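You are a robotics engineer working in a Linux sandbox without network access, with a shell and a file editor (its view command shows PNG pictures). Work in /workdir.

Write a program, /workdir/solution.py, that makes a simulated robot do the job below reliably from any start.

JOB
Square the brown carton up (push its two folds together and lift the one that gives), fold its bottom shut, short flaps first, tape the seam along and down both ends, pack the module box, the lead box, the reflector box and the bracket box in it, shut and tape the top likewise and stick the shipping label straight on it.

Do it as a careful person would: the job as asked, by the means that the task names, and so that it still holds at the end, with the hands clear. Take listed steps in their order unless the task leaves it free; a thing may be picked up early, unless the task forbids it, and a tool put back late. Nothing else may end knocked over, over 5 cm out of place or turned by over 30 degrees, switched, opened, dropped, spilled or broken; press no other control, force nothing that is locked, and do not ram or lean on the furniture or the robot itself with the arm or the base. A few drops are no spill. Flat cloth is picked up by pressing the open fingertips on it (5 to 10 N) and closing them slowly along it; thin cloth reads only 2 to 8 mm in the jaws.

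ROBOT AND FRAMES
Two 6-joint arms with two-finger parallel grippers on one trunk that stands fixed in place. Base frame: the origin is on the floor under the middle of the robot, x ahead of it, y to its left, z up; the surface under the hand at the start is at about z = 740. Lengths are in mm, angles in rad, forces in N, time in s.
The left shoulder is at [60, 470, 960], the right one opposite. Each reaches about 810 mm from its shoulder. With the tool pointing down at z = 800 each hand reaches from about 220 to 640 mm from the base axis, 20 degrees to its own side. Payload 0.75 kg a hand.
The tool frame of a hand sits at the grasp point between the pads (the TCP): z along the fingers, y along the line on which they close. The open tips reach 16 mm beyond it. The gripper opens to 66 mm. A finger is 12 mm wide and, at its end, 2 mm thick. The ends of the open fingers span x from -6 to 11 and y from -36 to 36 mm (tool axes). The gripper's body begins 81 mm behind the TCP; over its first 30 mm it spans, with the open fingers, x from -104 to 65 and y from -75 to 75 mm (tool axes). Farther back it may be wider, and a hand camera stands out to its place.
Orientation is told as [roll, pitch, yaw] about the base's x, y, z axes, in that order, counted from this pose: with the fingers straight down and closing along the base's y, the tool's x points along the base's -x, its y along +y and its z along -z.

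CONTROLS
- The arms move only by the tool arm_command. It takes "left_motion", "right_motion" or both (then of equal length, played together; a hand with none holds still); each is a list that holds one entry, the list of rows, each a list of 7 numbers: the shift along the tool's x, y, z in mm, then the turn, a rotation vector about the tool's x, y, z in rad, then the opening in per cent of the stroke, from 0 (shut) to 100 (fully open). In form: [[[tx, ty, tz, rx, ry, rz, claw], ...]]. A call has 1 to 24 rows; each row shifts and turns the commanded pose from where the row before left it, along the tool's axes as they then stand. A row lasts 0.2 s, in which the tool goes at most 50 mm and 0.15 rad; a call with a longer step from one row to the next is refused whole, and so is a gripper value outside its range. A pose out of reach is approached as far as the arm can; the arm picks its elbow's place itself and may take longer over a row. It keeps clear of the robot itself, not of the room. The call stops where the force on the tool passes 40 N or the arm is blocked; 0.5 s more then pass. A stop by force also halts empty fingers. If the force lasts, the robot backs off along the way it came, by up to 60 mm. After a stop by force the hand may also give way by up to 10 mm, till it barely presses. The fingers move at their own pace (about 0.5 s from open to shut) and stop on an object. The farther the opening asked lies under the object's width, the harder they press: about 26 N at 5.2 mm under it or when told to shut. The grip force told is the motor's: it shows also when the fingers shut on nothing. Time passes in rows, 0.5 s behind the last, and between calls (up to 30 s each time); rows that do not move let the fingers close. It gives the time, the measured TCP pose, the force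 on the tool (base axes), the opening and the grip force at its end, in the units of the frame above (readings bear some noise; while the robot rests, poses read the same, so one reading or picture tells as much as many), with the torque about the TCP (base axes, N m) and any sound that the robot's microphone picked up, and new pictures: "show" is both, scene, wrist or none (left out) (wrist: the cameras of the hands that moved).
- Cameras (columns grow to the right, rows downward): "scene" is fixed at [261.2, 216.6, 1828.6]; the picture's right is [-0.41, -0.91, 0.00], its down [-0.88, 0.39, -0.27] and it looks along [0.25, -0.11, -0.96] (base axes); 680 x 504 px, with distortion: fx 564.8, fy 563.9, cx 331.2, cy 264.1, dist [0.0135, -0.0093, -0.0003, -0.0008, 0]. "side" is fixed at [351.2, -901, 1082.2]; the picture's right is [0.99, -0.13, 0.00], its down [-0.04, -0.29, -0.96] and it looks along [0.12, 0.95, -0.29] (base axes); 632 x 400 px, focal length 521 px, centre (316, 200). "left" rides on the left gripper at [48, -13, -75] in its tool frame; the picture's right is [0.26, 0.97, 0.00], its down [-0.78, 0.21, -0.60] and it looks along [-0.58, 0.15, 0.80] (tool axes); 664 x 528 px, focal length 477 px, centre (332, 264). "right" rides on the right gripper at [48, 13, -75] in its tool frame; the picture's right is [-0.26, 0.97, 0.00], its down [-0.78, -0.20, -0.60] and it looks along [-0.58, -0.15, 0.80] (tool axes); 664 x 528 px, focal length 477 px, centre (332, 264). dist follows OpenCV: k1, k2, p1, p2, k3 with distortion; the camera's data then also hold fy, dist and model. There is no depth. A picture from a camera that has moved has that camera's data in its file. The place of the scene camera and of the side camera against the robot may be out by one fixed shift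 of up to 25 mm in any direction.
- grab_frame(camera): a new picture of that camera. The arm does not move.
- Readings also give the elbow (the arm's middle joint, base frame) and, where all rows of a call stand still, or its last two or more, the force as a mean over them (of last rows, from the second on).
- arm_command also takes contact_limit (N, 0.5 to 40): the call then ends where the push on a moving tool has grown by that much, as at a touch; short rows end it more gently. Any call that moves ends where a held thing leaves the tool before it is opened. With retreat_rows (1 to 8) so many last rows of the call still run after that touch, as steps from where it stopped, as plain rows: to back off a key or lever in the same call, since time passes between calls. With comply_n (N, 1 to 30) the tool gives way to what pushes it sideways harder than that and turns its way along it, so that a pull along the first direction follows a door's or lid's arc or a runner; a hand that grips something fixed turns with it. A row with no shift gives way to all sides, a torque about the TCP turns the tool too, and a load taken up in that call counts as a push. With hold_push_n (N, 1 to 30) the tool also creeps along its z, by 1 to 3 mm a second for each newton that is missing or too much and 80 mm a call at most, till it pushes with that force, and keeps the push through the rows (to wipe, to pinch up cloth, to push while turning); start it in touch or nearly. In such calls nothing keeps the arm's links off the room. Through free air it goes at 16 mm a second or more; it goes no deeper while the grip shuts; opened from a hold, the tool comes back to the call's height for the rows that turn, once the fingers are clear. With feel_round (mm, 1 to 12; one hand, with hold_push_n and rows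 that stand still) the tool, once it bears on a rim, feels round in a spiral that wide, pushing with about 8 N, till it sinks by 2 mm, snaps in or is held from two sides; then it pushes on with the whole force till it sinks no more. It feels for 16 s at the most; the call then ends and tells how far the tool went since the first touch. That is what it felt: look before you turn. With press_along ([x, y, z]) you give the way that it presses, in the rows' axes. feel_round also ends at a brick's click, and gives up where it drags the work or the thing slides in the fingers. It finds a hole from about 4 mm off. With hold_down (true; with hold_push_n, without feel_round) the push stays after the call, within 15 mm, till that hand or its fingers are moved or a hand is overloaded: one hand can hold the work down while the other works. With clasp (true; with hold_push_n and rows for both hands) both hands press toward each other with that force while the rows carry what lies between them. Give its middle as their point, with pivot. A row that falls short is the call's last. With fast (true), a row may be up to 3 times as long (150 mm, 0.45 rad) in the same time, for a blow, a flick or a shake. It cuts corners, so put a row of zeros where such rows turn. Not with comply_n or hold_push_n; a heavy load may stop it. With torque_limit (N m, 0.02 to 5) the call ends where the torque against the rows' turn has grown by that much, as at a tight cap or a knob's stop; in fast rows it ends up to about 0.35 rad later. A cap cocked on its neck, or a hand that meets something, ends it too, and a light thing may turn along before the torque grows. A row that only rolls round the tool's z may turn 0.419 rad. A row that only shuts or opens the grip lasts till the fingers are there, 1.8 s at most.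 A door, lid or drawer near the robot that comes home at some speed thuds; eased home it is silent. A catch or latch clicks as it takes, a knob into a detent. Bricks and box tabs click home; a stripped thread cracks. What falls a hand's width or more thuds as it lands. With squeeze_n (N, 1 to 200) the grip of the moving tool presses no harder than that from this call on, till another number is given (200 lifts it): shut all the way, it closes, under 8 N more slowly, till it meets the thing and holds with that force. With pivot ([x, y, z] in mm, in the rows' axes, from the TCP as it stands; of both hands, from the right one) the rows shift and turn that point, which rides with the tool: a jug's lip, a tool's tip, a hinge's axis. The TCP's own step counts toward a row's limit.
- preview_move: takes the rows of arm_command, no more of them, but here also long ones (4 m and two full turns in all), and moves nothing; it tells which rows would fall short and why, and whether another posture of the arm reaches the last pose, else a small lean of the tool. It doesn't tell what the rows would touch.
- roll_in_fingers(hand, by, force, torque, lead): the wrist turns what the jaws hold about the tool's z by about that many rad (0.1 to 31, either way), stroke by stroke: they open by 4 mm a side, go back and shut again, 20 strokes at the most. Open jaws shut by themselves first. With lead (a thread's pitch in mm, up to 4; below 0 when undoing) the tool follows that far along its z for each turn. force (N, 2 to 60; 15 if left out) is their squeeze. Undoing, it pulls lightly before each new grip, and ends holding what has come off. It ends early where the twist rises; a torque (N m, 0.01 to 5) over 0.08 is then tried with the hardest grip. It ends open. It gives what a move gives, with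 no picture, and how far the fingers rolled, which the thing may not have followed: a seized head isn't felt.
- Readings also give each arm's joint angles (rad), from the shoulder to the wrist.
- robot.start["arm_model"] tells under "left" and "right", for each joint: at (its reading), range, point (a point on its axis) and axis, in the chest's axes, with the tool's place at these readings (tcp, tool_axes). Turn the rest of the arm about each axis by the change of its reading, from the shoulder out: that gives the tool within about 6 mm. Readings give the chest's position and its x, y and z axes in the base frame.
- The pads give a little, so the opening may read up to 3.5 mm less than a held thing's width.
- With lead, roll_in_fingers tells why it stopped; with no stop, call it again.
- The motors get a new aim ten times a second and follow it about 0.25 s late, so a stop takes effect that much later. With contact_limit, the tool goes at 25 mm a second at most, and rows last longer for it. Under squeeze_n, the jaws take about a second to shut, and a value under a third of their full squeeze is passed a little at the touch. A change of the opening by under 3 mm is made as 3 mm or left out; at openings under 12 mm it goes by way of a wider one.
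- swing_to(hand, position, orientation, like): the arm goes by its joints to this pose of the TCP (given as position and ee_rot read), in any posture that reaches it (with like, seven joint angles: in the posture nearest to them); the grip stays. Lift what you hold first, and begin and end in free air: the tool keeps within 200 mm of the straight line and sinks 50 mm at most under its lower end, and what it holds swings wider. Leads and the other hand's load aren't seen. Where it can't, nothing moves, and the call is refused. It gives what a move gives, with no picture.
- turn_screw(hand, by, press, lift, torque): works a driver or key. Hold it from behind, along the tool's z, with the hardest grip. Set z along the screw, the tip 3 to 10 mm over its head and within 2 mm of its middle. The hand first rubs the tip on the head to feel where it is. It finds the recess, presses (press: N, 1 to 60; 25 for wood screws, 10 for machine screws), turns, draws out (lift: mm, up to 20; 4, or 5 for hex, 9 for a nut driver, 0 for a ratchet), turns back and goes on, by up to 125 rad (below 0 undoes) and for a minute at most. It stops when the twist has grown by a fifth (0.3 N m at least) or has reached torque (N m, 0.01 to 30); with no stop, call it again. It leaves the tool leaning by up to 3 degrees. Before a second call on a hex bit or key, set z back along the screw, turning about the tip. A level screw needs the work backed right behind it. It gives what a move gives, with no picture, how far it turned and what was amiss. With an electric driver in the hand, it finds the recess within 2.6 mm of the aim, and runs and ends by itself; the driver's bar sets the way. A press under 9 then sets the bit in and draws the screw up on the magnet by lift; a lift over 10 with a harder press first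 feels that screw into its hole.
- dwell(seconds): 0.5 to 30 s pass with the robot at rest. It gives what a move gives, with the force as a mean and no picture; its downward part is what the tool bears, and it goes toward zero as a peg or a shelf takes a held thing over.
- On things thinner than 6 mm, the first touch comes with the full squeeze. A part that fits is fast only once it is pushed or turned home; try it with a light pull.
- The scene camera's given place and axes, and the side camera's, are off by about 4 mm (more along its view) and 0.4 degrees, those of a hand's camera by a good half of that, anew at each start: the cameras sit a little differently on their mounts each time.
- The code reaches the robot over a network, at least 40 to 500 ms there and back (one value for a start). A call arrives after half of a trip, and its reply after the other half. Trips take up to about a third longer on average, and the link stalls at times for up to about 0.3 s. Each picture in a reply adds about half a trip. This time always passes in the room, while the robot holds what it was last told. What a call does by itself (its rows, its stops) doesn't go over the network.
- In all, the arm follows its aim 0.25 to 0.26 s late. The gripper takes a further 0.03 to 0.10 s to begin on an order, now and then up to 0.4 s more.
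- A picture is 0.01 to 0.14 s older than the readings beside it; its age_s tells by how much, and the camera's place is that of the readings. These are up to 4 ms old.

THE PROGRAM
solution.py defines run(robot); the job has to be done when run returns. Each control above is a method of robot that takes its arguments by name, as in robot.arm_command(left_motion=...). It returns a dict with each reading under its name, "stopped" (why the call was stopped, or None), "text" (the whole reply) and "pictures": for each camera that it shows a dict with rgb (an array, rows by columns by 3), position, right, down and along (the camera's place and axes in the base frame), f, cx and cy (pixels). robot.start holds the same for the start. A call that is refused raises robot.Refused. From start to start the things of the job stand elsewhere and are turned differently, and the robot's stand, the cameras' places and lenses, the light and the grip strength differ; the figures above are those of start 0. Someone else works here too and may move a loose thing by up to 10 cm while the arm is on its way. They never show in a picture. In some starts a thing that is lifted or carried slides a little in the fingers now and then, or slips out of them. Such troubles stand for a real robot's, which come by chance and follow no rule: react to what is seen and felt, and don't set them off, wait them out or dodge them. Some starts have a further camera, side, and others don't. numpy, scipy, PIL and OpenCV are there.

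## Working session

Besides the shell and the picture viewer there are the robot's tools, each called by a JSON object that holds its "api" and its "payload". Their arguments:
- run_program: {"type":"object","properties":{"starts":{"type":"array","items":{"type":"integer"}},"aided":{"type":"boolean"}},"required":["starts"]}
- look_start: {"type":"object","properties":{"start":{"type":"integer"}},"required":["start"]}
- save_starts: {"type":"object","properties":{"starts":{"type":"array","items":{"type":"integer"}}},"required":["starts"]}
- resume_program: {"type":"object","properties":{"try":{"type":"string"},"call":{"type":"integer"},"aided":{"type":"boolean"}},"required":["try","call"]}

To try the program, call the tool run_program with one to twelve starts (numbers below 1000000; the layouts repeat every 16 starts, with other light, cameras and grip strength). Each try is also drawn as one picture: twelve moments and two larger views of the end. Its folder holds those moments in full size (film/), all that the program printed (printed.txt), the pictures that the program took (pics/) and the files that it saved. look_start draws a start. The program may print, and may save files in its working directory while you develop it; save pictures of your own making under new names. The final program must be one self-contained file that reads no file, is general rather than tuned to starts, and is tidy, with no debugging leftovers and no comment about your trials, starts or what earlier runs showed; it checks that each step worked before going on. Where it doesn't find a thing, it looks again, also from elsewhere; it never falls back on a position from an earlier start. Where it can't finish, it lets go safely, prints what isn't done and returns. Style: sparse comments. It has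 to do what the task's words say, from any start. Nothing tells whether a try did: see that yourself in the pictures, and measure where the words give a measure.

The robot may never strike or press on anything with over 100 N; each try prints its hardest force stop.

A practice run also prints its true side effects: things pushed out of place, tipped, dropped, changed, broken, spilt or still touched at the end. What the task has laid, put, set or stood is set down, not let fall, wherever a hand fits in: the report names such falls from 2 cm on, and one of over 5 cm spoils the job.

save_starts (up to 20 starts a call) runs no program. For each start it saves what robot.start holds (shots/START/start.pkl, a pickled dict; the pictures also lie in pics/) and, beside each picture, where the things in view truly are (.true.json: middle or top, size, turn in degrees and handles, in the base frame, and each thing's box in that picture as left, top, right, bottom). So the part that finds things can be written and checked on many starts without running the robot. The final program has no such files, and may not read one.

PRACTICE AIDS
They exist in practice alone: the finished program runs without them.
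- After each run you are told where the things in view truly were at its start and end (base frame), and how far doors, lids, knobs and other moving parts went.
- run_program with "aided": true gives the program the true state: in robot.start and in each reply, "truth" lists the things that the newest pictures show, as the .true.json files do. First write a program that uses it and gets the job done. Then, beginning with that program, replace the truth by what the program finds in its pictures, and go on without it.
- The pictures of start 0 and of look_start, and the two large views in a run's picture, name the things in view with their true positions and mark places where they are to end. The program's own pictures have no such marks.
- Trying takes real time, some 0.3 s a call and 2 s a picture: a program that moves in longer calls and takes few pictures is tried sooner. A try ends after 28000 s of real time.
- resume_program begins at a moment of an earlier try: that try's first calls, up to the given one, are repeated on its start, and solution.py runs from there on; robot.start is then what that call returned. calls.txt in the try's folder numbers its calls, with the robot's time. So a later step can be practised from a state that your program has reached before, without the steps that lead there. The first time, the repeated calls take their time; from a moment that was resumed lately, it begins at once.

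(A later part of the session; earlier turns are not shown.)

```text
truly, parts that move: brown carton back bottom flap turns from 90 (shut) to 0 (open) degrees: 0 at the start, -7.3 to 90.4 on the way, 90 at the end; brown carton front bottom flap turns from 90 (shut) to 0 (open) degrees: 0 at the start, -0.3 to 90.4 on the way, 90 at the end; brown carton left bottom flap turns from 90 (shut) to 0 (open) degrees: 0 at the start, 0 to 141 on the way, 89.7 at the end; brown carton back wall turns from 90 (shut) to 0 (open) degrees: 178 at the start, 53.7 to 178 on the way, 91.8 at the end; brown carton left wall turns from 90 (shut) to 0 (open) degrees: 2 at the start, 2 to 126.3 on the way, 88.2 at the end; brown carton back top flap turns from 90 (shut) to 0 (open) degrees: 0 at the start, -98.1 to 3.6 on the way, -57.5 at the end; brown carton front top flap turns from 90 (shut) to 0 (open) degrees: 0 at the start, -102.4 to 1.8 on the way, -60.2 at the end; brown carton left top flap turns from 90 (shut) to 0 (open) degrees: 0 at the start, -1 to 0 on the way, -0.6 at the end
pack: the left hand finds no way to get there
pack: the left hand finds no way to get there
pack: the left hand finds no way to get there
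GAVE UP Failed('the left hand finds no way to get there') ['pack:2565', 'pick:2550', 'draw_near:2519', 'arrange:2037', 'with_room:1511', 'cheapest:528', 'cheapest:521', '
end [446] | true [([379.0, -34.0, 792.0], 171.0, 90)]

start 21: the program ran to its end; ended at 2445 s after 1033 calls; force stops 0; side effects: none; picture: runs/106_start21/film.png
truly, at the start (base frame, mm): brown carton middle [397.0, 156.0, 742.0], turned -86.0 degrees; module box middle [350.0, 440.0, 758.0], turned -79.0 degrees; brown carton inside top [352.0, 153.0, 818.0], turned -86.0 degrees; lead box middle [591.0, 152.0, 755.0], turned 21.0 degrees; reflector box middle [460.0, 347.0, 751.0], turned 139.0 degrees; bracket box middle [334.0, -355.0, 756.0], turned 131.0 degrees; shipping label middle [569.0, 412.0, 815.0], turned -98.0 degrees; brown carton back bottom flap middle [318.0, 1.0, 751.0], turned to 0.0 degrees (shut 90.0, open 0.0); brown carton back wall middle [407.0, 7.0, 751.0], turned to 178.0 degrees (shut 90.0, open 0.0); brown carton front bottom flap middle [308.0, 151.0, 742.0], turned to 0.0 degrees (shut 90.0, open 0.0); brown carton left bottom flap middle [310.0, 186.0, 748.0], turned to 0.0 degrees (shut 90.0, open 0.0); brown carton back top flap middle [495.0, 13.0, 751.0], turned to 0.0 degrees (shut 90.0, open 0.0); brown carton left wall middle [395.0, 191.0, 748.0], turned to 2.0 degrees (shut 90.0, open 0.0); label feeder middle [594.0, 408.0, 777.0], turned -98.0 degrees; red tape gun middle [492.0, -162.0, 769.0], turned 10.0 degrees; brown carton left top flap middle [479.0, 197.0, 748.0], turned to 0.0 degrees (shut 90.0, open 0.0)
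truly, at the end (base frame, mm): brown carton middle [354.0, 9.0, 792.0], turned 136.0 degrees; module box middle [440.0, 95.0, 765.0], turned -44.0 degrees; brown carton inside top [407.0, 64.0, 748.0], turned 136.0 degrees; lead box middle [381.0, 41.0, 758.0], turned -134.0 degrees; reflector box middle [381.0, 45.0, 784.0], turned 47.0 degrees; bracket box middle [384.0, 43.0, 811.0], turned 47.0 degrees; shipping label middle [428.0, 86.0, 845.0], turned -134.0 degrees
truly, parts that move: brown carton back bottom flap turns from 90 (shut) to 0 (open) degrees: 0 at the start, -7 to 90.5 on the way, 90 at the end; brown carton back wall turns from 90 (shut) to 0 (open) degrees: 178 at the start, 55.8 to 178 on the way, 90.1 at the end; brown carton front bottom flap turns from 90 (shut) to 0 (open) degrees: 0 at the start, -0.7 to 90.6 on the way, 90 at the end; brown carton left bottom flap turns from 90 (shut) to 0 (open) degrees: 0 at the start, 0 to 139 on the way, 89.7 at the end; brown carton back top flap turns from 90 (shut) to 0 (open) degrees: 0 at the start, -98.4 to 90.7 on the way, 90.2 at the end; brown carton left wall turns from 90 (shut) to 0 (open) degrees: 2 at the start, 2 to 124.2 on the way, 89.9 at the end; brown carton left top flap turns from 90 (shut) to 0 (open) degrees: 0 at the start, 0 to 136.7 on the way, 89.9 at the end; brown carton front top flap turns from 90 (shut) to 0 (open) degrees: 0 at the start, -101.4 to 90.7 on the way, 90.1 at the end
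calibrate: the left camera saw too little of the carton
   #193 arm_command: stopped in row 3 (left hand): the held thing left the tool; the commanded pose is now the measured one | STOPPED stopped in row 3 (left hand): the he
pack: the fingers have not met the reflector box
tape seam: the tape does not run along the seam and down both ends
tape seam: the tape does not run along the seam and down both ends

start 23: the program ran to its end; ended at 1130 s after 427 calls; force stops 0; side effects: none; picture: runs/106_start23/film.png
truly, at the start (base frame, mm): brown carton middle [390.0, 10.0, 742.0], turned -75.0 degrees; module box middle [347.0, 305.0, 758.0], turned -90.0 degrees; brown carton inside top [347.0, -2.0, 818.0], turned -75.0 degrees; lead box middle [455.0, 212.0, 755.0], turned -175.0 degrees; reflector box middle [412.0, 449.0, 751.0], turned 27.0 degrees; bracket box middle [306.0, -480.0, 756.0], turned -87.0 degrees; shipping label middle [574.0, 325.0, 815.0], turned -119.0 degrees; brown carton back bottom flap middle [344.0, -158.0, 751.0], turned to 0.0 degrees (shut 90.0, open 0.0); brown carton back wall middle [429.0, -135.0, 751.0], turned to 178.0 degrees (shut 90.0, open 0.0); brown carton front bottom flap middle [304.0, -13.0, 742.0], turned to 0.0 degrees (shut 90.0, open 0.0); brown carton left bottom flap middle [298.0, 21.0, 748.0], turned to 0.0 degrees (shut 90.0, open 0.0); brown carton right bottom flap middle [357.0, -191.0, 744.0], turned to -0.0 degrees (shut 90.0, open 0.0); brown carton left wall middle [380.0, 44.0, 748.0], turned to 2.0 degrees (shut 90.0, open 0.0); brown carton right wall middle [439.0, -169.0, 744.0], turned to 2.0 degrees (shut 90.0, open 0.0); brown carton back top flap middle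 [515.0, -111.0, 751.0], turned to 0.0 degrees (shut 90.0, open 0.0); brown carton front top flap middle [475.0, 34.0, 742.0], turned to 0.0 degrees (shut 90.0, open 0.0)
truly, at the end (base frame, mm): brown carton middle [390.0, -38.0, 792.0], turned 171.0 degrees; module box middle [347.0, 305.0, 758.0], turned -90.0 degrees; brown carton inside top [402.0, 38.0, 748.0], turned 171.0 degrees; lead box middle [455.0, 212.0, 755.0], turned -175.0 degrees; reflector box middle [412.0, 449.0, 751.0], turned 27.0 degrees; bracket box middle [306.0, -480.0, 756.0], turned -87.0 degrees; shipping label middle [574.0, 325.0, 815.0], turned -119.0 degrees; brown carton back top flap middle [415.0, 147.0, 862.0], turned to -59.4 degrees (shut 90.0, open 0.0); brown carton back wall middle [410.0, 115.0, 792.0], turned to 92.1 degrees (shut 90.0, open 0.0); label feeder middle [596.0, 312.0, 777.0], turned -119.0 degrees; brown carton back bottom flap middle [403.0, 77.0, 742.0], turned to 90.0 degrees (shut 90.0, open 0.0); brown carton right top flap middle [289.0, 56.0, 877.0], turned to -0.0 degrees (shut 90.0, open 0.0); brown carton right wall middle [289.0, 57.0, 792.0], turned to 87.9 degrees (shut 90.0, open 0.0); brown carton right bottom flap middle [327.0, 52.0, 746.0], turned to 89.8 degrees (shut 90.0, open 0.0); brown carton left bottom flap middle [472.0, 25.0, 746.0], turned to 89.8 degrees (shut 90.0, open 0.0); brown carton front bottom flap middle [396.0, 0.0, 742.0], turned to 90.1 degrees (shut 90.0, open 0.0)
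truly, parts that move: brown carton back bottom flap turns from 90 (shut) to 0 (open) degrees: 0 at the start, -7.8 to 90.4 on the way, 90 at the end; brown carton back wall turns from 90 (shut) to 0 (open) degrees: 178 at the start, 53.3 to 178 on the way, 92.1 at the end; brown carton front bottom flap turns from 90 (shut) to 0 (open) degrees: 0 at the start, -0.8 to 90.5 on the way, 90.1 at the end; brown carton left bottom flap turns from 90 (shut) to 0 (open) degrees: 0 at the start, 0 to 142.3 on the way, 89.8 at the end; brown carton right bottom flap turns from 90 (shut) to 0 (open) degrees: -0 at the start, -0 to 141.1 on the way, 89.8 at the end; brown carton left wall turns from 90 (shut) to 0 (open) degrees: 2 at the start, 2 to 126.7 on the way, 87.9 at the end; brown carton right wall turns from 90 (shut) to 0 (open) degrees: 2 at the start, 2 to 126.7 on the way, 87.9 at the end; brown carton back top flap turns from 90 (shut) to 0 (open) degrees: 0 at the start, -100.8 to 1.9 on the way, -59.4 at the end
pack: the module box was moved
pack: the module box was moved
pack: the module box was moved
GAVE UP Failed('the module box was moved') ['pack:2565', 'pick:2557', 'take_box:1415', 'check:22']
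end [427] | true [400.  38. 792.] az -9 axis [  0   0 100] th 88 bb=90 bt=-59 fb=90 lb=90 rb=90

start 24: the program ran to its end; ended at 788 s after 333 calls; force stops 0; side effects: none; picture: runs/106_start24/film.png
truly, at the start (base frame, mm): brown carton middle [475.0, -45.0, 742.0], turned -90.0 degrees; module box middle [356.0, 291.0, 758.0], turned 65.0 degrees; brown carton inside top [430.0, -45.0, 818.0], turned -90.0 degrees; lead box middle [506.0, 115.0, 755.0], turned 91.0 degrees; reflector box middle [483.0, 235.0, 751.0], turned -49.0 degrees; bracket box middle [482.0, -531.0, 756.0], turned 168.0 degrees; shipping label middle [605.0, 170.0, 815.0], turned -90.0 degrees; brown carton left bottom flap middle [390.0, -10.0, 748.0], turned to 0.0 degrees (shut 90.0, open 0.0); brown carton left wall middle [475.0, -10.0, 748.0], turned to 2.0 degrees (shut 90.0, open 0.0); label feeder middle [631.0, 170.0, 777.0], turned -90.0 degrees; brown carton front bottom flap middle [386.0, -45.0, 742.0], turned to 0.0 degrees (shut 90.0, open 0.0); brown carton back bottom flap middle [386.0, -195.0, 751.0], turned to 0.0 degrees (shut 90.0, open 0.0); brown carton left top flap middle [560.0, -10.0, 748.0], turned to 0.0 degrees (shut 90.0, open 0.0); brown carton front top flap middle [564.0, -45.0, 742.0], turned to 0.0 degrees (shut 90.0, open 0.0); brown carton back wall middle [475.0, -195.0, 751.0], turned to 178.0 degrees (shut 90.0, open 0.0); brown carton back top flap middle [564.0, -195.0, 751.0], turned to 0.0 degrees (shut 90.0, open 0.0)
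truly, at the end (base frame, mm): brown carton middle [386.0, 2.0, 862.0], turned -43.0 degrees; module box middle [356.0, 291.0, 758.0], turned 65.0 degrees; brown carton inside top [427.0, 46.0, 927.0], turned -43.0 degrees; lead box middle [506.0, 115.0, 755.0], turned 91.0 degrees; reflector box middle [483.0, 235.0, 751.0], turned -49.0 degrees; bracket box middle [482.0, -531.0, 756.0], turned 168.0 degrees; shipping label middle [605.0, 170.0, 815.0], turned -90.0 degrees
truly, parts that move: brown carton left bottom flap turns from 90 (shut) to 0 (open) degrees: 0 at the start, -11.2 to 3 on the way, -1.8 at the end; brown carton left wall turns from 90 (shut) to 0 (open) degrees: 2 at the start, 2 to 126.3 on the way, 40.9 at the end; brown carton front bottom flap turns from 90 (shut) to 0 (open) degrees: 0 at the start, -1.5 to 18.4 on the way, 5 at the end; brown carton back bottom flap turns from 90 (shut) to 0 (open) degrees: 0 at the start, -7.2 to 3.7 on the way, 0.9 at the end; brown carton left top flap turns from 90 (shut) to 0 (open) degrees: 0 at the start, -5.3 to 0 on the way, -1.2 at the end; brown carton front top flap turns from 90 (shut) to 0 (open) degrees: 0 at the start, -2.2 to 10.8 on the way, -0.2 at the end; brown carton back wall turns from 90 (shut) to 0 (open) degrees: 178 at the start, 53.7 to 178 on the way, 139.1 at the end; brown carton back top flap turns from 90 (shut) to 0 (open) degrees: 0 at the start, -1 to 1.2 on the way, -0.9 at the end
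tape seam: the carton is not as it should be
tape seam: the carton is not as it should be
tape seam: the carton is not as it should be
GAVE UP Failed('the carton is not as it should be') ['tape_seam:2412', 'survey:2872', 'survey:1351', 'check:22']
end [333] | true [([386.0, 2.0, 862.0], -43.0, 73)]

start 25: the program ran to its end; ended at 963 s after 435 calls; force stops 0; side effects: none; picture: runs/106_start25/film.png
truly, at the start (base frame, mm): brown carton middle [430.0, 44.0, 742.0], turned -101.0 degrees; module box middle [310.0, 286.0, 758.0], turned 111.0 degrees; brown carton inside top [386.0, 52.0, 818.0], turned -101.0 degrees; lead box middle [417.0, 284.0, 755.0], turned -106.0 degrees; reflector box middle [403.0, 440.0, 751.0], turned -19.0 degrees; bracket box middle [435.0, -485.0, 756.0], turned 88.0 degrees; shipping label middle [600.0, 293.0, 815.0], turned -91.0 degrees; brown carton back bottom flap middle [315.0, -87.0, 751.0], turned to 0.0 degrees (shut 90.0, open 0.0); brown carton back wall middle [402.0, -104.0, 751.0], turned to 178.0 degrees (shut 90.0, open 0.0); brown carton right bottom flap middle [312.0, -123.0, 744.0], turned to -0.0 degrees (shut 90.0, open 0.0); brown carton right wall middle [396.0, -138.0, 744.0], turned to 2.0 degrees (shut 90.0, open 0.0); brown carton back top flap middle [489.0, -120.0, 751.0], turned to 0.0 degrees (shut 90.0, open 0.0); brown carton front bottom flap middle [342.0, 60.0, 742.0], turned to 0.0 degrees (shut 90.0, open 0.0); brown carton left bottom flap middle [352.0, 94.0, 748.0], turned to 0.0 degrees (shut 90.0, open 0.0); brown carton left wall middle [436.0, 78.0, 748.0], turned to 2.0 degrees (shut 90.0, open 0.0); label feeder middle [626.0, 292.0, 777.0],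 turned -91.0 degrees
truly, at the end (base frame, mm): brown carton middle [397.0, -37.0, 792.0], turned 170.0 degrees; module box middle [310.0, 286.0, 758.0], turned 111.0 degrees; brown carton inside top [410.0, 39.0, 748.0], turned 170.0 degrees; lead box middle [417.0, 284.0, 755.0], turned -106.0 degrees; reflector box middle [403.0, 440.0, 751.0], turned -19.0 degrees; bracket box middle [435.0, -485.0, 756.0], turned 88.0 degrees; shipping label middle [600.0, 293.0, 815.0], turned -91.0 degrees; brown carton back top flap middle [425.0, 147.0, 863.0], turned to -58.2 degrees (shut 90.0, open 0.0); brown carton back wall middle [420.0, 115.0, 792.0], turned to 91.6 degrees (shut 90.0, open 0.0); brown carton right top flap middle [298.0, 58.0, 877.0], turned to -0.0 degrees (shut 90.0, open 0.0); brown carton right wall middle [298.0, 58.0, 792.0], turned to 88.4 degrees (shut 90.0, open 0.0); brown carton right bottom flap middle [336.0, 53.0, 746.0], turned to 89.8 degrees (shut 90.0, open 0.0); brown carton back bottom flap middle [413.0, 77.0, 742.0], turned to 90.0 degrees (shut 90.0, open 0.0); label feeder middle [626.0, 292.0, 777.0], turned -91.0 degrees; brown carton front bottom flap middle [404.0, 1.0, 742.0], turned to 90.1 degrees (shut 90.0, open 0.0); brown carton left bottom flap middle [481.0, 26.0, 746.0], turned to 89.8 degrees (shut 90.0, open 0.0)
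truly, parts that move: brown carton back bottom flap turns from 90 (shut) to 0 (open) degrees: 0 at the start, -7.5 to 90.5 on the way, 90 at the end; brown carton back wall turns from 90 (shut) to 0 (open) degrees: 178 at the start, 53.8 to 178 on the way, 91.6 at the end; brown carton right bottom flap turns from 90 (shut) to 0 (open) degrees: -0 at the start, -0 to 140.9 on the way, 89.8 at the end; brown carton right wall turns from 90 (shut) to 0 (open) degrees: 2 at the start, 2 to 126.2 on the way, 88.4 at the end; brown carton back top flap turns from 90 (shut) to 0 (open) degrees: 0 at the start, -99.1 to 2.9 on the way, -58.2 at the end; brown carton front bottom flap turns from 90 (shut) to 0 (open) degrees: 0 at the start, -0.2 to 90.6 on the way, 90.1 at the end; brown carton left bottom flap turns from 90 (shut) to 0 (open) degrees: 0 at the start, 0 to 140.5 on the way, 89.8 at the end; brown carton left wall turns from 90 (shut) to 0 (open) degrees: 2 at the start, 2 to 126.2 on the way, 88.4 at the end
pack: the module box was moved
pack: the module box was moved
pack: the module box was moved
GAVE UP Failed('the module box was moved') ['pack:2565', 'pick:2557', 'take_box:1415', 'check:22']
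end [435] | true [408.  39. 792.] az -10 axis [  0   0 100] th 88 bb=90 bt=-58 fb=90 lb=90 rb=90

start 26: the program ran to its end; ended at 602 s after 334 calls; force stops 0; side effects: none; picture: runs/106_start26/film.png
truly, at the start (base frame, mm): brown carton middle [440.0, -5.0, 742.0], turned -77.0 degrees; module box middle [536.0, 323.0, 758.0], turned 170.0 degrees; brown carton inside top [397.0, -15.0, 818.0], turned -77.0 degrees; lead box middle [294.0, 340.0, 755.0], turned 82.0 degrees; reflector box middle [410.0, 228.0, 751.0], turned -180.0 degrees; bracket box middle [412.0, -549.0, 756.0], turned 47.0 degrees; shipping label middle [583.0, 154.0, 815.0], turned -86.0 degrees; brown carton back bottom flap middle [387.0, -171.0, 751.0], turned to 0.0 degrees (shut 90.0, open 0.0); brown carton right bottom flap middle [398.0, -204.0, 744.0], turned to -0.0 degrees (shut 90.0, open 0.0); brown carton front bottom flap middle [353.0, -24.0, 742.0], turned to 0.0 degrees (shut 90.0, open 0.0); brown carton back wall middle [473.0, -151.0, 751.0], turned to 178.0 degrees (shut 90.0, open 0.0); brown carton left bottom flap middle [349.0, 11.0, 748.0], turned to 0.0 degrees (shut 90.0, open 0.0); brown carton left wall middle [432.0, 30.0, 748.0], turned to 2.0 degrees (shut 90.0, open 0.0); brown carton back top flap middle [560.0, -131.0, 751.0], turned to 0.0 degrees (shut 90.0, open 0.0); brown carton right top flap middle [564.0, -166.0, 744.0], turned to -0.0 degrees (shut 90.0, open 0.0); brown carton left top flap middle [515.0, 49.0, 748.0], turned to 0.0 degrees (shut 90.0, open 0.0)
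truly, at the end (base frame, mm): brown carton middle [381.0, -16.0, 866.0], turned -29.0 degrees; module box middle [536.0, 323.0, 758.0], turned 170.0 degrees; brown carton inside top [419.0, 52.0, 911.0], turned -29.0 degrees; lead box middle [294.0, 340.0, 755.0], turned 82.0 degrees; reflector box middle [410.0, 228.0, 751.0], turned -180.0 degrees; bracket box middle [412.0, -549.0, 756.0], turned 47.0 degrees; shipping label middle [583.0, 154.0, 815.0], turned -86.0 degrees; sensor housing middle [425.0, 800.0, 751.0], turned -80.0 degrees; sensor housing middle [365.0, 875.0, 751.0], turned -96.0 degrees
truly, parts that move: brown carton back bottom flap turns from 90 (shut) to 0 (open) degrees: 0 at the start, -7.5 to 0 on the way, -0.4 at the end; brown carton right bottom flap turns from 90 (shut) to 0 (open) degrees: -0 at the start, -0 to 5.2 on the way, 1.1 at the end; brown carton front bottom flap turns from 90 (shut) to 0 (open) degrees: 0 at the start, -0.5 to 0.1 on the way, 0.1 at the end; brown carton back wall turns from 90 (shut) to 0 (open) degrees: 178 at the start, 53.8 to 178 on the way, 125.4 at the end; brown carton left bottom flap turns from 90 (shut) to 0 (open) degrees: 0 at the start, 0 to 0.2 on the way, 0.2 at the end; brown carton left wall turns from 90 (shut) to 0 (open) degrees: 2 at the start, 2 to 126.2 on the way, 54.6 at the end; brown carton back top flap turns from 90 (shut) to 0 (open) degrees: 0 at the start, 0 to 1.2 on the way, 1.2 at the end; brown carton right top flap turns from 90 (shut) to 0 (open) degrees: -0 at the start, -0 to -0 on the way, -0 at the end
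fold short flaps: the carton is not as it should be
fold short flaps: the carton is not as it should be
fold short flaps: the carton is not as it should be
GAVE UP Failed('the carton is not as it should be') ['fold_short_flaps:1922', 'survey:2872', 'survey:1351', 'check:22']
end [334] | true [([381.0, -16.0, 866.0], -29.0, 90)]

start 27: the program ran to its end; ended at 1084 s after 483 calls; force stops 0; side effects: none; picture: runs/106_start27/film.png
truly, at the start (base frame, mm): brown carton middle [425.0, 55.0, 742.0], turned -90.0 degrees; module box middle [315.0, 315.0, 758.0], turned -88.0 degrees; brown carton inside top [380.0, 55.0, 818.0], turned -90.0 degrees; lead box middle [408.0, 321.0, 755.0], turned 24.0 degrees; reflector box middle [430.0, 435.0, 751.0], turned -18.0 degrees; bracket box middle [387.0, -498.0, 756.0], turned 164.0 degrees; shipping label middle [555.0, 270.0, 815.0], turned -90.0 degrees; label feeder middle [581.0, 270.0, 777.0], turned -90.0 degrees; brown carton left wall middle [425.0, 90.0, 748.0], turned to 2.0 degrees (shut 90.0, open 0.0); brown carton back bottom flap middle [336.0, -95.0, 751.0], turned to 0.0 degrees (shut 90.0, open 0.0); brown carton front bottom flap middle [336.0, 55.0, 742.0], turned to 0.0 degrees (shut 90.0, open 0.0); brown carton left top flap middle [510.0, 90.0, 748.0], turned to 0.0 degrees (shut 90.0, open 0.0); brown carton left bottom flap middle [340.0, 90.0, 748.0], turned to 0.0 degrees (shut 90.0, open 0.0); brown carton back wall middle [425.0, -95.0, 751.0], turned to 178.0 degrees (shut 90.0, open 0.0); brown carton front top flap middle [514.0, 55.0, 742.0], turned to 0.0 degrees (shut 90.0, open 0.0); brown carton back top flap middle [514.0, -95.0, 751.0], turned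 to 0.0 degrees (shut 90.0, open 0.0)
truly, at the end (base frame, mm): brown carton middle [391.0, -37.0, 792.0], turned 169.0 degrees; module box middle [315.0, 315.0, 758.0], turned -88.0 degrees; brown carton inside top [405.0, 38.0, 748.0], turned 169.0 degrees; lead box middle [408.0, 321.0, 755.0], turned 24.0 degrees; reflector box middle [430.0, 435.0, 751.0], turned -18.0 degrees; bracket box middle [387.0, -498.0, 756.0], turned 164.0 degrees; shipping label middle [555.0, 270.0, 815.0], turned -90.0 degrees; brown carton front top flap middle [391.0, -37.0, 881.0], turned to 0.1 degrees (shut 90.0, open 0.0); brown carton back top flap middle [414.0, 114.0, 881.0], turned to 1.2 degrees (shut 90.0, open 0.0); brown carton right top flap middle [293.0, 59.0, 877.0], turned to -0.0 degrees (shut 90.0, open 0.0); brown carton left top flap middle [513.0, 18.0, 877.0], turned to -0.0 degrees (shut 90.0, open 0.0); brown carton back wall middle [415.0, 114.0, 792.0], turned to 91.9 degrees (shut 90.0, open 0.0); brown carton right wall middle [293.0, 59.0, 792.0], turned to 88.1 degrees (shut 90.0, open 0.0); brown carton left wall middle [513.0, 18.0, 792.0], turned to 88.1 degrees (shut 90.0, open 0.0); brown carton front bottom flap middle [398.0, 0.0, 742.0], turned to 90.2 degrees (shut 90.0, open 0.0); brown carton back bottom flap middle [408.0, 77.0, 742.0], turned to 90.1 degrees (shut 90.0, open 0.0)
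truly, parts that move: brown carton left wall turns from 90 (shut) to 0 (open) degrees: 2 at the start, 2 to 125.3 on the way, 88.1 at the end; brown carton back bottom flap turns from 90 (shut) to 0 (open) degrees: 0 at the start, -6.9 to 90.3 on the way, 90.1 at the end; brown carton front bottom flap turns from 90 (shut) to 0 (open) degrees: 0 at the start, -0.2 to 90.3 on the way, 90.2 at the end; brown carton left top flap turns from 90 (shut) to 0 (open) degrees: 0 at the start, 0 to 0 on the way, -0 at the end; brown carton left bottom flap turns from 90 (shut) to 0 (open) degrees: 0 at the start, 0 to 140.6 on the way, 89.9 at the end; brown carton back wall turns from 90 (shut) to 0 (open) degrees: 178 at the start, 54.7 to 178 on the way, 91.9 at the end; brown carton front top flap turns from 90 (shut) to 0 (open) degrees: 0 at the start, -1.9 to 3.2 on the way, 0.1 at the end; brown carton back top flap turns from 90 (shut) to 0 (open) degrees: 0 at the start, -0.1 to 3.1 on the way, 1.2 at the end
calibrate: the carton was moved
spread flaps: the bracket box was moved
spread flaps: the bracket box was moved
spread flaps: the bracket box was moved
GAVE UP Failed('the bracket box was moved') ['spread_flaps:1953', 'glance:2876', 'glance:1312', 'check:22']
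end [483] | true [403.  38. 792.] az -11 axis [  0   0 100] th 88 bb=90 fb=90

start 28: the program ran to its end; ended at 2375 s after 897 calls; force stops 0; side effects: none; picture: runs/106_start28/film.png
truly, at the start (base frame, mm): brown carton middle [428.0, 97.0, 742.0], turned -71.0 degrees; module box middle [378.0, 320.0, 758.0], turned -80.0 degrees; brown carton inside top [386.0, 83.0, 818.0], turned -71.0 degrees; lead box middle [484.0, 361.0, 755.0], turned -14.0 degrees; reflector box middle [497.0, 474.0, 751.0], turned 7.0 degrees; bracket box middle [534.0, -449.0, 756.0], turned -41.0 degrees; shipping label middle [637.0, 298.0, 815.0], turned -79.0 degrees; brown carton back bottom flap middle [394.0, -74.0, 751.0], turned to 0.0 degrees (shut 90.0, open 0.0); brown carton front bottom flap middle [345.0, 68.0, 742.0], turned to 0.0 degrees (shut 90.0, open 0.0); brown carton left bottom flap middle [337.0, 102.0, 748.0], turned to 0.0 degrees (shut 90.0, open 0.0); brown carton back wall middle [478.0, -44.0, 751.0], turned to 178.0 degrees (shut 90.0, open 0.0); brown carton left wall middle [417.0, 130.0, 748.0], turned to 2.0 degrees (shut 90.0, open 0.0); brown carton back top flap middle [562.0, -15.0, 751.0], turned to 0.0 degrees (shut 90.0, open 0.0); brown carton front top flap middle [512.0, 127.0, 742.0], turned to 0.0 degrees (shut 90.0, open 0.0); brown carton left top flap middle [497.0, 159.0, 748.0], turned to 0.0 degrees (shut 90.0, open 0.0); label feeder middle [662.0, 303.0, 777.0], turned -79.0 degrees
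truly, at the end (base frame, mm): brown carton middle [347.0, -67.0, 792.0], turned 139.0 degrees; module box middle [424.0, 30.0, 765.0], turned -41.0 degrees; brown carton inside top [398.0, -9.0, 748.0], turned 139.0 degrees; lead box middle [373.0, -33.0, 758.0], turned -130.0 degrees; reflector box middle [373.0, -30.0, 784.0], turned 49.0 degrees; bracket box middle [376.0, -30.0, 811.0], turned -131.0 degrees; shipping label middle [417.0, 15.0, 845.0], turned -131.0 degrees
truly, parts that move: brown carton back bottom flap turns from 90 (shut) to 0 (open) degrees: 0 at the start, -6 to 90.3 on the way, 90 at the end; brown carton front bottom flap turns from 90 (shut) to 0 (open) degrees: 0 at the start, -2.6 to 90.4 on the way, 90 at the end; brown carton left bottom flap turns from 90 (shut) to 0 (open) degrees: 0 at the start, 0 to 139.9 on the way, 89.7 at the end; brown carton back wall turns from 90 (shut) to 0 (open) degrees: 178 at the start, 57.1 to 178 on the way, 92.4 at the end; brown carton left wall turns from 90 (shut) to 0 (open) degrees: 2 at the start, 2 to 122.9 on the way, 87.6 at the end; brown carton back top flap turns from 90 (shut) to 0 (open) degrees: 0 at the start, -99.7 to 90.3 on the way, 90.3 at the end; brown carton front top flap turns from 90 (shut) to 0 (open) degrees: 0 at the start, -99.9 to 90.3 on the way, 90.1 at the end; brown carton left top flap turns from 90 (shut) to 0 (open) degrees: 0 at the start, 0 to 136.7 on the way, 90 at the end
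open flat: the fold has not given
tape seam: the tape does not run along the seam and down both ends

start 31: the program ran to its end; ended at 1843 s after 794 calls; force stops 0; side effects: none; picture: runs/106_start31/film.png
truly, at the start (base frame, mm): brown carton middle [449.0, 54.0, 742.0], turned -92.0 degrees; module box middle [278.0, 418.0, 758.0], turned -91.0 degrees; brown carton inside top [404.0, 56.0, 818.0], turned -92.0 degrees; lead box middle [460.0, 279.0, 755.0], turned -127.0 degrees; reflector box middle [390.0, 435.0, 751.0], turned -119.0 degrees; bracket box middle [369.0, -460.0, 756.0], turned -141.0 degrees; shipping label middle [600.0, 267.0, 815.0], turned -97.0 degrees; brown carton back bottom flap middle [354.0, -92.0, 751.0], turned to 0.0 degrees (shut 90.0, open 0.0); brown carton back wall middle [443.0, -96.0, 751.0], turned to 178.0 degrees (shut 90.0, open 0.0); brown carton front bottom flap middle [360.0, 57.0, 742.0], turned to 0.0 degrees (shut 90.0, open 0.0); brown carton left bottom flap middle [365.0, 92.0, 748.0], turned to 0.0 degrees (shut 90.0, open 0.0); brown carton back top flap middle [531.0, -99.0, 751.0], turned to 0.0 degrees (shut 90.0, open 0.0); brown carton left wall middle [450.0, 89.0, 748.0], turned to 2.0 degrees (shut 90.0, open 0.0); brown carton front top flap middle [537.0, 50.0, 742.0], turned to 0.0 degrees (shut 90.0, open 0.0); brown carton left top flap middle [535.0, 86.0, 748.0], turned to 0.0 degrees (shut 90.0, open 0.0); red tape gun middle [448.0, -302.0, 769.0], turned -10.0 degrees
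truly, at the end (base frame, mm): brown carton middle [361.0, -68.0, 792.0], turned 140.0 degrees; module box middle [440.0, 26.0, 765.0], turned 140.0 degrees; brown carton inside top [411.0, -9.0, 748.0], turned 140.0 degrees; lead box middle [387.0, -34.0, 758.0], turned -131.0 degrees; reflector box middle [390.0, -28.0, 784.0], turned -131.0 degrees; bracket box middle [392.0, -32.0, 811.0], turned 49.0 degrees; shipping label middle [433.0, 12.0, 845.0], turned -130.0 degrees
truly, parts that move: brown carton back bottom flap turns from 90 (shut) to 0 (open) degrees: 0 at the start, -8.1 to 90.6 on the way, 90 at the end; brown carton back wall turns from 90 (shut) to 0 (open) degrees: 178 at the start, 52.6 to 178 on the way, 89.9 at the end; brown carton front bottom flap turns from 90 (shut) to 0 (open) degrees: 0 at the start, -1.8 to 90.7 on the way, 90 at the end; brown carton left bottom flap turns from 90 (shut) to 0 (open) degrees: 0 at the start, 0 to 139.4 on the way, 89.7 at the end; brown carton back top flap turns from 90 (shut) to 0 (open) degrees: 0 at the start, -98.5 to 90.3 on the way, 90.3 at the end; brown carton left wall turns from 90 (shut) to 0 (open) degrees: 2 at the start, 2 to 127.4 on the way, 90.1 at the end; brown carton front top flap turns from 90 (shut) to 0 (open) degrees: 0 at the start, -100.9 to 90.3 on the way, 90.2 at the end; brown carton left top flap turns from 90 (shut) to 0 (open) degrees: 0 at the start, -0.2 to 136.8 on the way, 90 at the end
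```

```bash
cd /workdir; cat src/e_things.py; sed -n 1,60p src/e_zhandle.py
```

```text
# ---------------------------------------------------------------- the things of the job

BOXES = {"module box": (150, 58, 36), "lead box": (80, 55, 30),
         "reflector box": (70, 52, 22), "bracket box": (76, 44, 32)}
# hue from, hue to, least saturation
TINTS = {"module box": (17, 37, 0.52), "lead box": (41, 66, 0.42), "reflector box": (-18, 14, 0.4),
         "bracket box": (210, 242, 0.42), "tape gun": (-18, 14, 0.42)}
WEIGHTS = {"module box": 1.5, "lead box": 0.6, "reflector box": 0.3, "bracket box": 0.6, "tape gun": 3.5, "label": 0.0}
ROLLER, ROLL, HANDLE = vec(142, -50, 0), vec(37, 9.5, 0), vec(-88.5, -18, 0)
GUN_LEVEL, LABEL_LEVEL = 29.0, 75.0
LABEL = (114, 76, 0.4)
BOARD, BOARD_LEAN = (427, 305), rad(30)
CARD_THICK = 3.4
# heights of the long flaps' hinges, standing on the open top flaps and on the shut bottom
BOTTOM_UP, UPRIGHT = FLAP + HEIGHT, HEIGHT + CARD_THICK / 2


def gun_solids(T):
    return [Solid(T @ pose(ROLL), (106, 106, 58), 53), Solid(T @ pose(HANDLE), (130, 22, 34)),
            Solid(T @ pose(ROLLER), (24, 24, 54), 12), Solid(T @ pose((108, -22, 0), rot_z(-0.6)), (85, 44, 54))]


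def gun_red(T):
    return [Solid(T @ pose(ROLL + 24.5 * EZ), (72, 72, 2), 36), Solid(T @ pose(HANDLE), (129, 22, 34), 3)]


def board_plate(T, thick=4.0):
    return [Solid(T @ pose(R=rot_y(BOARD_LEAN)) @ pose((thick / 2, 0, BOARD[1] / 2)), (thick, *BOARD))]


class Carton:
    """Where the carton is and how it is folded. Its frame has x along the seam and z toward the open end.

    Sides 0 to 3 face +y, -x, -y and +x. Angles are in degrees.
    """

    def __init__(self, place, level=BOTTOM_UP, angle=90.0, lying=False, short=0.0, long=0.0):
        self.place, self.level, self.angle, self.lying = place, level, angle, lying
        self.short, self.long = short, long

    def but(self, **changes):
        return Carton(**{**vars(self), **changes})

    def facing_away(self):
        """The same carton with its x pointing away from the robot."""
        return self.but(place=self.place @ pose(R=rot_z(np.pi * (self.place[0, 0] < 0))))

    def frame(self):
        """A lying carton's place is the middle of the wall beneath, with x toward its top flaps."""
        if not self.lying:
            return self.place
        a = rad(self.angle)
        return self.place @ pose((RIM_X, -WIDTH / 2 * np.cos(a), WIDTH / 2 * np.sin(a) + CARD_THICK),
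                                 np.column_stack([-EY, EZ, -EX]))

    def top(self):
        """A frame in the middle of the shut flaps' upper face."""
        return self.place @ pose((0, 0, self.level + CARD_THICK / 2))

    def corner(self, k):
        a = rad(self.angle)
        ahead = LENGTH / 2 * (1 - 2 * (k % 2)) + WIDTH / 2 * np.cos(a)
        return vec(ahead, WIDTH / 2 * np.sin(a), 0) * (1 - 2 * (k % 4 // 2))

    def wall(self, k):
        """A frame at the foot of a side, in the middle of the card, with x inward."""
        a, b = self.corner(k), self.corner(k + 1)
        along = unit(a - b)
        inward = np.cross(along, EZ)
        return self.frame() @ pose((a + b - CARD_THICK * inward) / 2, np.column_stack([inward, along, EZ]))

    def flap(self, k, fold):
        """A frame in a flap's hinge, with z along the flap and x out of its inner face."""
        return self.wall(k) @ pose((0, 0, self.level - 4 * (k % 2)), rot_y(rad(fold)))

    def panels(self, thick=CARD_THICK, sides=range(4)):
        """Walls and flaps, thickened outward."""
        found, out = [], (CARD_THICK - thick) / 2
        for k in sides:
            span, fold = (WIDTH, self.short) if k % 2 else (LENGTH, self.long)
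            overlap = 2 * CARD_THICK * np.sin(rad(self.angle))
            found += [Solid(self.wall(k) @ pose((out, 0, self.level / 2)), (thick, span + overlap, self.level)),
                      Solid(self.flap(k, fold) @ pose((out, 0, FLAP / 2)), (thick, span - 6, FLAP))]
        return found

    def seen(self):
        floor = [Solid(self.place @ pose((0, 0, 4)), (LENGTH, WIDTH, 8))] * int(self.level == UPRIGHT)
        return self.panels() + floor

    def bulk(self):
        T = self.place
        corners = apply(inv(T), np.vstack([panel.corners() for panel in self.panels()]))
        low, high = corners.min(0), corners.max(0)
        return Solid(T @ pose((low + high) / 2), high - low)


def flat_values(T):
    return vec(T[0, 3], T[1, 3], heading(T))


class Job:
    """What is known of the table, and the looking that keeps it up to date."""

    def __init__(self, rig):
        self.rig = rig
        self.rng = np.random.default_rng(1)
        self.carton = self.board = self.edge = self.span = self.feeder = self.label = None
        self.places, self.sizes = {}, {name: vec(*size) for name, size in {**BOXES, "label": LABEL}.items()}
        self.loose = ["tape gun", "label", *BOXES]
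        self.packed = {}
        self.held = {}
        self.way_back = {}
        self.gun_home = None

    def body(self, name, T):
        return gun_solids(T) if name == "tape gun" else [Solid(T, self.sizes[name])]

    def things(self, *skip):
        feeder = [Solid(self.feeder @ pose((36, 0, -LABEL_LEVEL / 2)), (112, 124, LABEL_LEVEL))] if self.feeder is not None else []
        return feeder + [solid for name, T in self.places.items() if name not in skip for solid in self.body(name, T)]

    def solids(self, *skip):
        """All that stands on the table but the carton."""
        return self.things(*skip) + board_plate(self.board, 120.0)

    def in_hands(self, skip=None):
        return [solid for arm, (name, hold) in self.held.items() if arm is not skip
                for solid in self.body(name, arm.place() @ inv(hold))]

    def take_up(self, arm, name, hold):
        """Notes that a hand holds a thing; hold is the tool's pose in the thing's frame."""
        self.held[arm] = name, hold
        self.places.pop(name, None)
        arm.carried = surface(self.body(name, inv(hold)))
        arm.load = [(-WEIGHTS[name] * EZ, apply(inv(hold), (15 * (name == "tape gun"), 0, 0)))]

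    def let_go(self, arm):
        self.held.pop(arm, None)
        arm.carried, arm.load = np.zeros((0, 3)), []

    def check_grip(self, arm):
        name, hold = self.held[arm]
        if arm.width < 12:
            self.let_go(arm)
            raise Failed(f"the {name} has slipped out of the fingers")

    def put_back(self, arm):
        """Sets what a hand holds down where it came from."""
        name, hold = self.held[arm]
        places, opening = self.way_back[arm]
        way = [T @ hold for T in places[1:]]
        self.go(arm, posture_for(arm, way[::-1], arm.aim, -(name == "tape gun"))[1])
        self.rig.play({arm: way[::-1]})
        self.let_go(arm)
        self.rig.grip(arm, opening)
        self.places[name] = places[0]
        self.rig.move(arm, way[0] @ pose((0, 0, -60)), step=12)

    def go(self, arm, posture, opening=None):
        """Takes an arm through free air to a posture."""
        if opening is not None and abs(arm.claw * STROKE / 100 - opening) > 1:
            self.rig.grip(arm, opening)
        carton = self.carton.panels() if self.carton.long < -20 else [self.carton.bulk()]
        # The gun's weight would twist it in fingers that point up or down.
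        level = arm in self.held and self.held[arm][0] == "tape gun"
        travel(self.rig, arm, posture, self.solids() + self.in_hands(arm) + carton, level)

    def park(self, *arms):
        for arm in arms or self.rig.arms:
            if arm not in self.held and np.abs(arm.aim - parked(arm)).max() > 0.05:
                self.go(arm, parked(arm))

    def peek(self, arm, target, directions, distance=260.0):
        """A hand camera's picture of the target; directions list (azimuth, tilt) as for lean, best first."""
        options = []
        for k, (azimuth, tilt) in enumerate(directions):
            for spin in (180, 0, 90, 270):
                T = aim_camera(arm, target - distance * lean(azimuth, tilt), target, rad(azimuth + spin + 1))
                options.append((k / 4, [T], None))
        solids = self.solids() + self.in_hands() + [self.carton.bulk(), TOP] + arm_solids(self.rig.other(arm))
        self.go(arm, choose(arm, options, OPEN_HAND, solids, 40)[1], STROKE)
        self.rig.wait(0.5)
        return self.rig.look(arm)

    def overlook(self, arm, target):
        """A picture of the target from above, on the arm's side of it."""
        toward = azimuth_of(target - arm.shoulder)
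        return self.peek(arm, target, [(toward + turn, tilt) for tilt in (30, 45, 15) for turn in (0, 30, -30)], 330)

    def hidden(self, view, solids):
        arms = [solid for arm in self.rig.arms if arm is not view.arm for solid in arm_solids(arm)]
        return grown(view.shade(arms + [PLATE]), 4) | grown(view.shade(solids), 2) | view.fingers()

    def on_table(self, point):
        return self.edge - 20 < point[0] < self.edge + 560 and abs(point[1]) < 720

    def patches(self, view, name):
        """Where a picture has this thing's colour, the middles of those patches, and where it could be hidden."""
        alike = [] if name == "label" else self.things(name, "label") + self.in_hands()
        hidden = self.hidden(view, alike + [self.carton.bulk()])
        return *blobs((view.pale() if name == "label" else view.tinted(*TINTS[name])) & ~hidden, 120), hidden

    def sight(self, view, name, in_sight=0.6):
        """Looks for a thing in a picture, first where it was. Tells whether it is found."""
        mask, middles, hidden = self.patches(view, name)
        if name in BOXES:
            a, b, c = BOXES[name]
            forms = [(size, size[2] / 2) for size in (self.sizes[name], *map(np.array, ((a, b, c), (a, c, b), (b, c, a))))]
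        else:
            forms = [(LABEL, LABEL_LEVEL) if name == "label" else (None, GUN_LEVEL)]

        def guesses(size, level):
            points = [view.on_plane(middle, TABLE + (2 * level - 4 if size is None else level)) for middle in middles]
            yaws = rad(np.arange(-180, 180, 15) if size is None else np.arange(-90, 90, 30))
            return [vec(*(p - rot_z(yaw) @ ROLL * (size is None))[:2], yaw)
                    for p in points if self.on_table(p) for yaw in yaws]

        trials = [(*forms[0], [flat_values(self.places[name])], in_sight)] if name in self.places else []
        for size, level, starts, least in trials + [(*form, guesses(*form), 0.8) for form in forms]:
            def shape(x):
                T = planar(*x, TABLE + level)
                return gun_red(T) if size is None else [Solid(T, size)]

            fit, share, x = best_fit(view, mask, hidden, shape, starts, (30, 30, 0.5), 3)
            if fit > 0.82 and share > least:
                before, self.places[name] = self.places.get(name), planar(*x, TABLE + level)
                if name == "tape gun":
                    moved_by_others = before is not None and apart(before, self.places[name])[0] > 50
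                    if self.gun_home is None or moved_by_others:
                        self.gun_home = self.places[name]
                elif name in BOXES:
                    self.sizes[name] = size
                else:
                    self.places[name] = self.feeder = toward_feeder(view, self.places[name])
                return True
        return False

    def sight_carton(self, view, expected, free=(), wide=True):
        """Fits each of these cartons to a picture, with some of its angles free. Gives the best, or None."""
        mask = cv2.GaussianBlur(view.warmth(), (0, 0), 0.7) > 0.052
        if self.label is not None:
            mask |= blobs(view.pale() & ~view.shade(board_plate(self.board)), 300)[0]
        hidden = self.hidden(view, self.things("label") + self.in_hands() + board_plate(self.board))
        spread = (30, 30, 0.3, *[15] * len(free))
        shifts = [np.r_[dx, dy, rad(turn), [0] * len(free)] for dx in range(-120, 121, 40)
                  for dy in range(-120, 121, 40) for turn in (-40, -20, 0, 20, 40)]
        best = (0.88, None)
        for steps in ([0], shifts)[:1 + wide]:
            for carton in expected:
                def moved(x):
                    return carton.but(place=planar(*x[:3]), **dict(zip(free, x[3:])))

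                first = np.r_[flat_values(carton.place), [getattr(carton, name) for name in free]]
                fit, share, x = best_fit(view, mask, hidden, lambda v: moved(v).seen(),
                                         [first + step for step in steps], spread, 4)
                if fit > best[0] and share > (0.3 if wide else 0.12):
                    best = (fit, moved(x))
            if best[0] > 0.93:
                break
        return best[1]

    def sight_fixtures(self, view):
        """Finds the table's edges and the instruction board."""
        xs, ys = np.arange(120, 700, 2.0), np.arange(-800, 800, 4.0)
        top = view.flatten(pose((0, 0, TABLE)), xs, ys, np.float32(view.tinted(185, 240, 0.09)))
        self.edge = xs[np.argmax(np.convolve(top[:, np.abs(ys) < 450].mean(1) > 0.25, np.ones(10))[9:] > 9.5)]
        self.span = ys[top[xs > self.edge].mean(0) > 0.2][[0, -1]]
        guesses = [vec(self.edge + dx, y, 0) for dx in (440, 490, 540) for y in range(-200, 201, 80)]
        fit, _, x = best_fit(view, blobs(view.pale(), 6000)[0], self.hidden(view, []),
                             lambda v: board_plate(planar(*v)), guesses, (40, 60, 0.2))
        check(fit > 0.75, "the instruction board is not in sight")
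        self.board = planar(*x)

    def glance(self):
        """Makes sure, from where the arms are, that nothing has been moved meanwhile."""
        view = self.rig.look()
        for name, T in [(name, self.places[name]) for name in self.loose if name in self.places]:
            mask, _, hidden = self.patches(view, name)
            fit, share = agreement(view, gun_red(T) if name == "tape gun" else self.body(name, T), mask, hidden)
            check(fit > 0.3 or share < 0.6, f"the {name} was moved")
            if fit < 0.7 and self.sight(view, name, 0.85):
                check(apart(T, self.places[name])[0] < 25, f"the {name} was moved")
        seen = self.sight_carton(view, [self.carton], wide=False)
        if seen is None:
            seen = self.sight_carton(view, [self.carton])
        check(seen is None or apart(seen.place, self.carton.place)[0] < 25, "the carton was moved")

    def find(self, name, view):
        """Finds a thing in the scene picture or, failing that, with the hands' cameras."""
        if self.sight(view, name):
            return
        spots = [vec(self.edge + dx, y, TABLE) for y in (300, -300, 500, -500, 100, -100) for dx in (120, 300)]
        for spot in ([self.places[name][:3, 3]] if name in self.places else []) + spots:
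            arm = self.rig.left if spot[1] > 0 else self.rig.right
            try:
                found = arm not in self.held and self.sight(self.overlook(arm, spot), name)
            except Failed:
                continue
            self.park(arm)
            if found:
                return
        raise Failed(f"the {name} is nowhere in sight")

    def survey(self, *expected, free=(), wanted=()):
        """Stands back and looks at the whole table. The carton has to be one of those expected."""
        self.park()
        view, expected = self.rig.look(), expected or [self.carton]
        for _ in range(2):
            for name in self.loose:
                self.sight(view, name)
            seen = self.sight_carton(view, expected, free)
            if seen is None or apart(seen.place, self.carton.place)[0] < 25:
                break
            self.carton = seen
        for arm in self.rig.arms:
            if seen is None and arm not in self.held:
                seen = self.sight_carton(self.overlook(arm, self.carton.bulk().T[:3, 3]), expected, free)
                self.park(arm)
        check(seen, "the carton is not as it should be")
        self.carton = seen
        for name in wanted:
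            self.find(name, view)


def toward_feeder(view, T):
    """The label's frame, turned so that its x points to the dark feeder under it."""
    ends = [view.flatten(T, side * np.arange(63.0, 78, 3), np.arange(-40.0, 41, 8)).mean() for side in (1, -1)]
    return T if ends[0] <= ends[1] else T @ pose(R=rot_z(np.pi))


def take_stock(job):
    job.sight_fixtures(job.rig.look())
    job.survey(wanted=job.loose)


# ---------------------------------------------------------------- handling loose things

GUN_HOLD = pose((-39, -18, -3), stance(0, 0, 180))
GUN_OPENING = 46.0
GUN_POINTS = surface(gun_solids(pose()))


def holds_for(size):
    """Tool poses in a box's frame, with the fingers on two sides near its top, and their costs."""
    found = []
    for turn in (0, 90, 180, 270):
        if size[1 - turn // 90 % 2] < STROKE - 5:
            for pitch in (0, 15, -15, 30, -30, 42, -42):
                R = rot_z(rad(turn)) @ rot_y(rad(pitch)) @ DOWN
                found.append((abs(pitch) / 50, tip_at((0, 0, size[2] / 2 - min(15 + abs(pitch) / 10, size[2] - 7)), R)))
    return found


def width_in(size, hold):
    return np.abs(hold[:3, 1]) @ size


def reaching(T):
    return [T @ pose((0, 0, -70)), T, shifted(T, 50 * EZ)]


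def grasps_for(job, name, solids):
    """The ways in which a hand can take a box, with their costs."""
    found = []
    for arm in job.rig.arms:
        for cost, hold in holds_for(job.sizes[name]):
            try:
                cost, _, posture = rate(arm, [(cost, reaching(job.places[name] @ hold), None)], OPEN_HAND, solids + [TOP], 10)
                found.append((cost, (arm, hold, posture)))
            except Failed:
                continue
    return found


def way_down(T):
    return [T, T] + line(T, shifted(T, 50 * EZ), 8), STROKE


def take_box(job, name, arm, hold, posture):
    rig, before = job.rig, job.places[name]
    job.go(arm, posture, STROKE)
    rig.settle(arm)
    check(job.sight(rig.look(arm), name, 0.4) and apart(before, job.places[name])[0] < 15, f"the {name} was moved")
    grasp = min((job.places[name] @ pose(R=rot_z(yaw)) @ hold for yaw in (0, np.pi)), key=lambda T: apart(T, arm.goal())[1])
    rig.move(arm, grasp @ pose((0, 0, -28)), step=12)
    rig.settle(arm, within=1.0)
    rig.move(arm, grasp, step=5)
    check(np.linalg.norm(arm.miss()) < 6, f"a finger has come down on the {name}")
    if abs(rig.grip(arm, 0) - width_in(job.sizes[name], hold) + 1) > 4:
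        rig.grip(arm, STROKE)
        raise Failed(f"the fingers have not met the {name}")
    job.take_up(arm, name, hold)
    job.way_back[arm] = way_down(grasp @ inv(hold))
```

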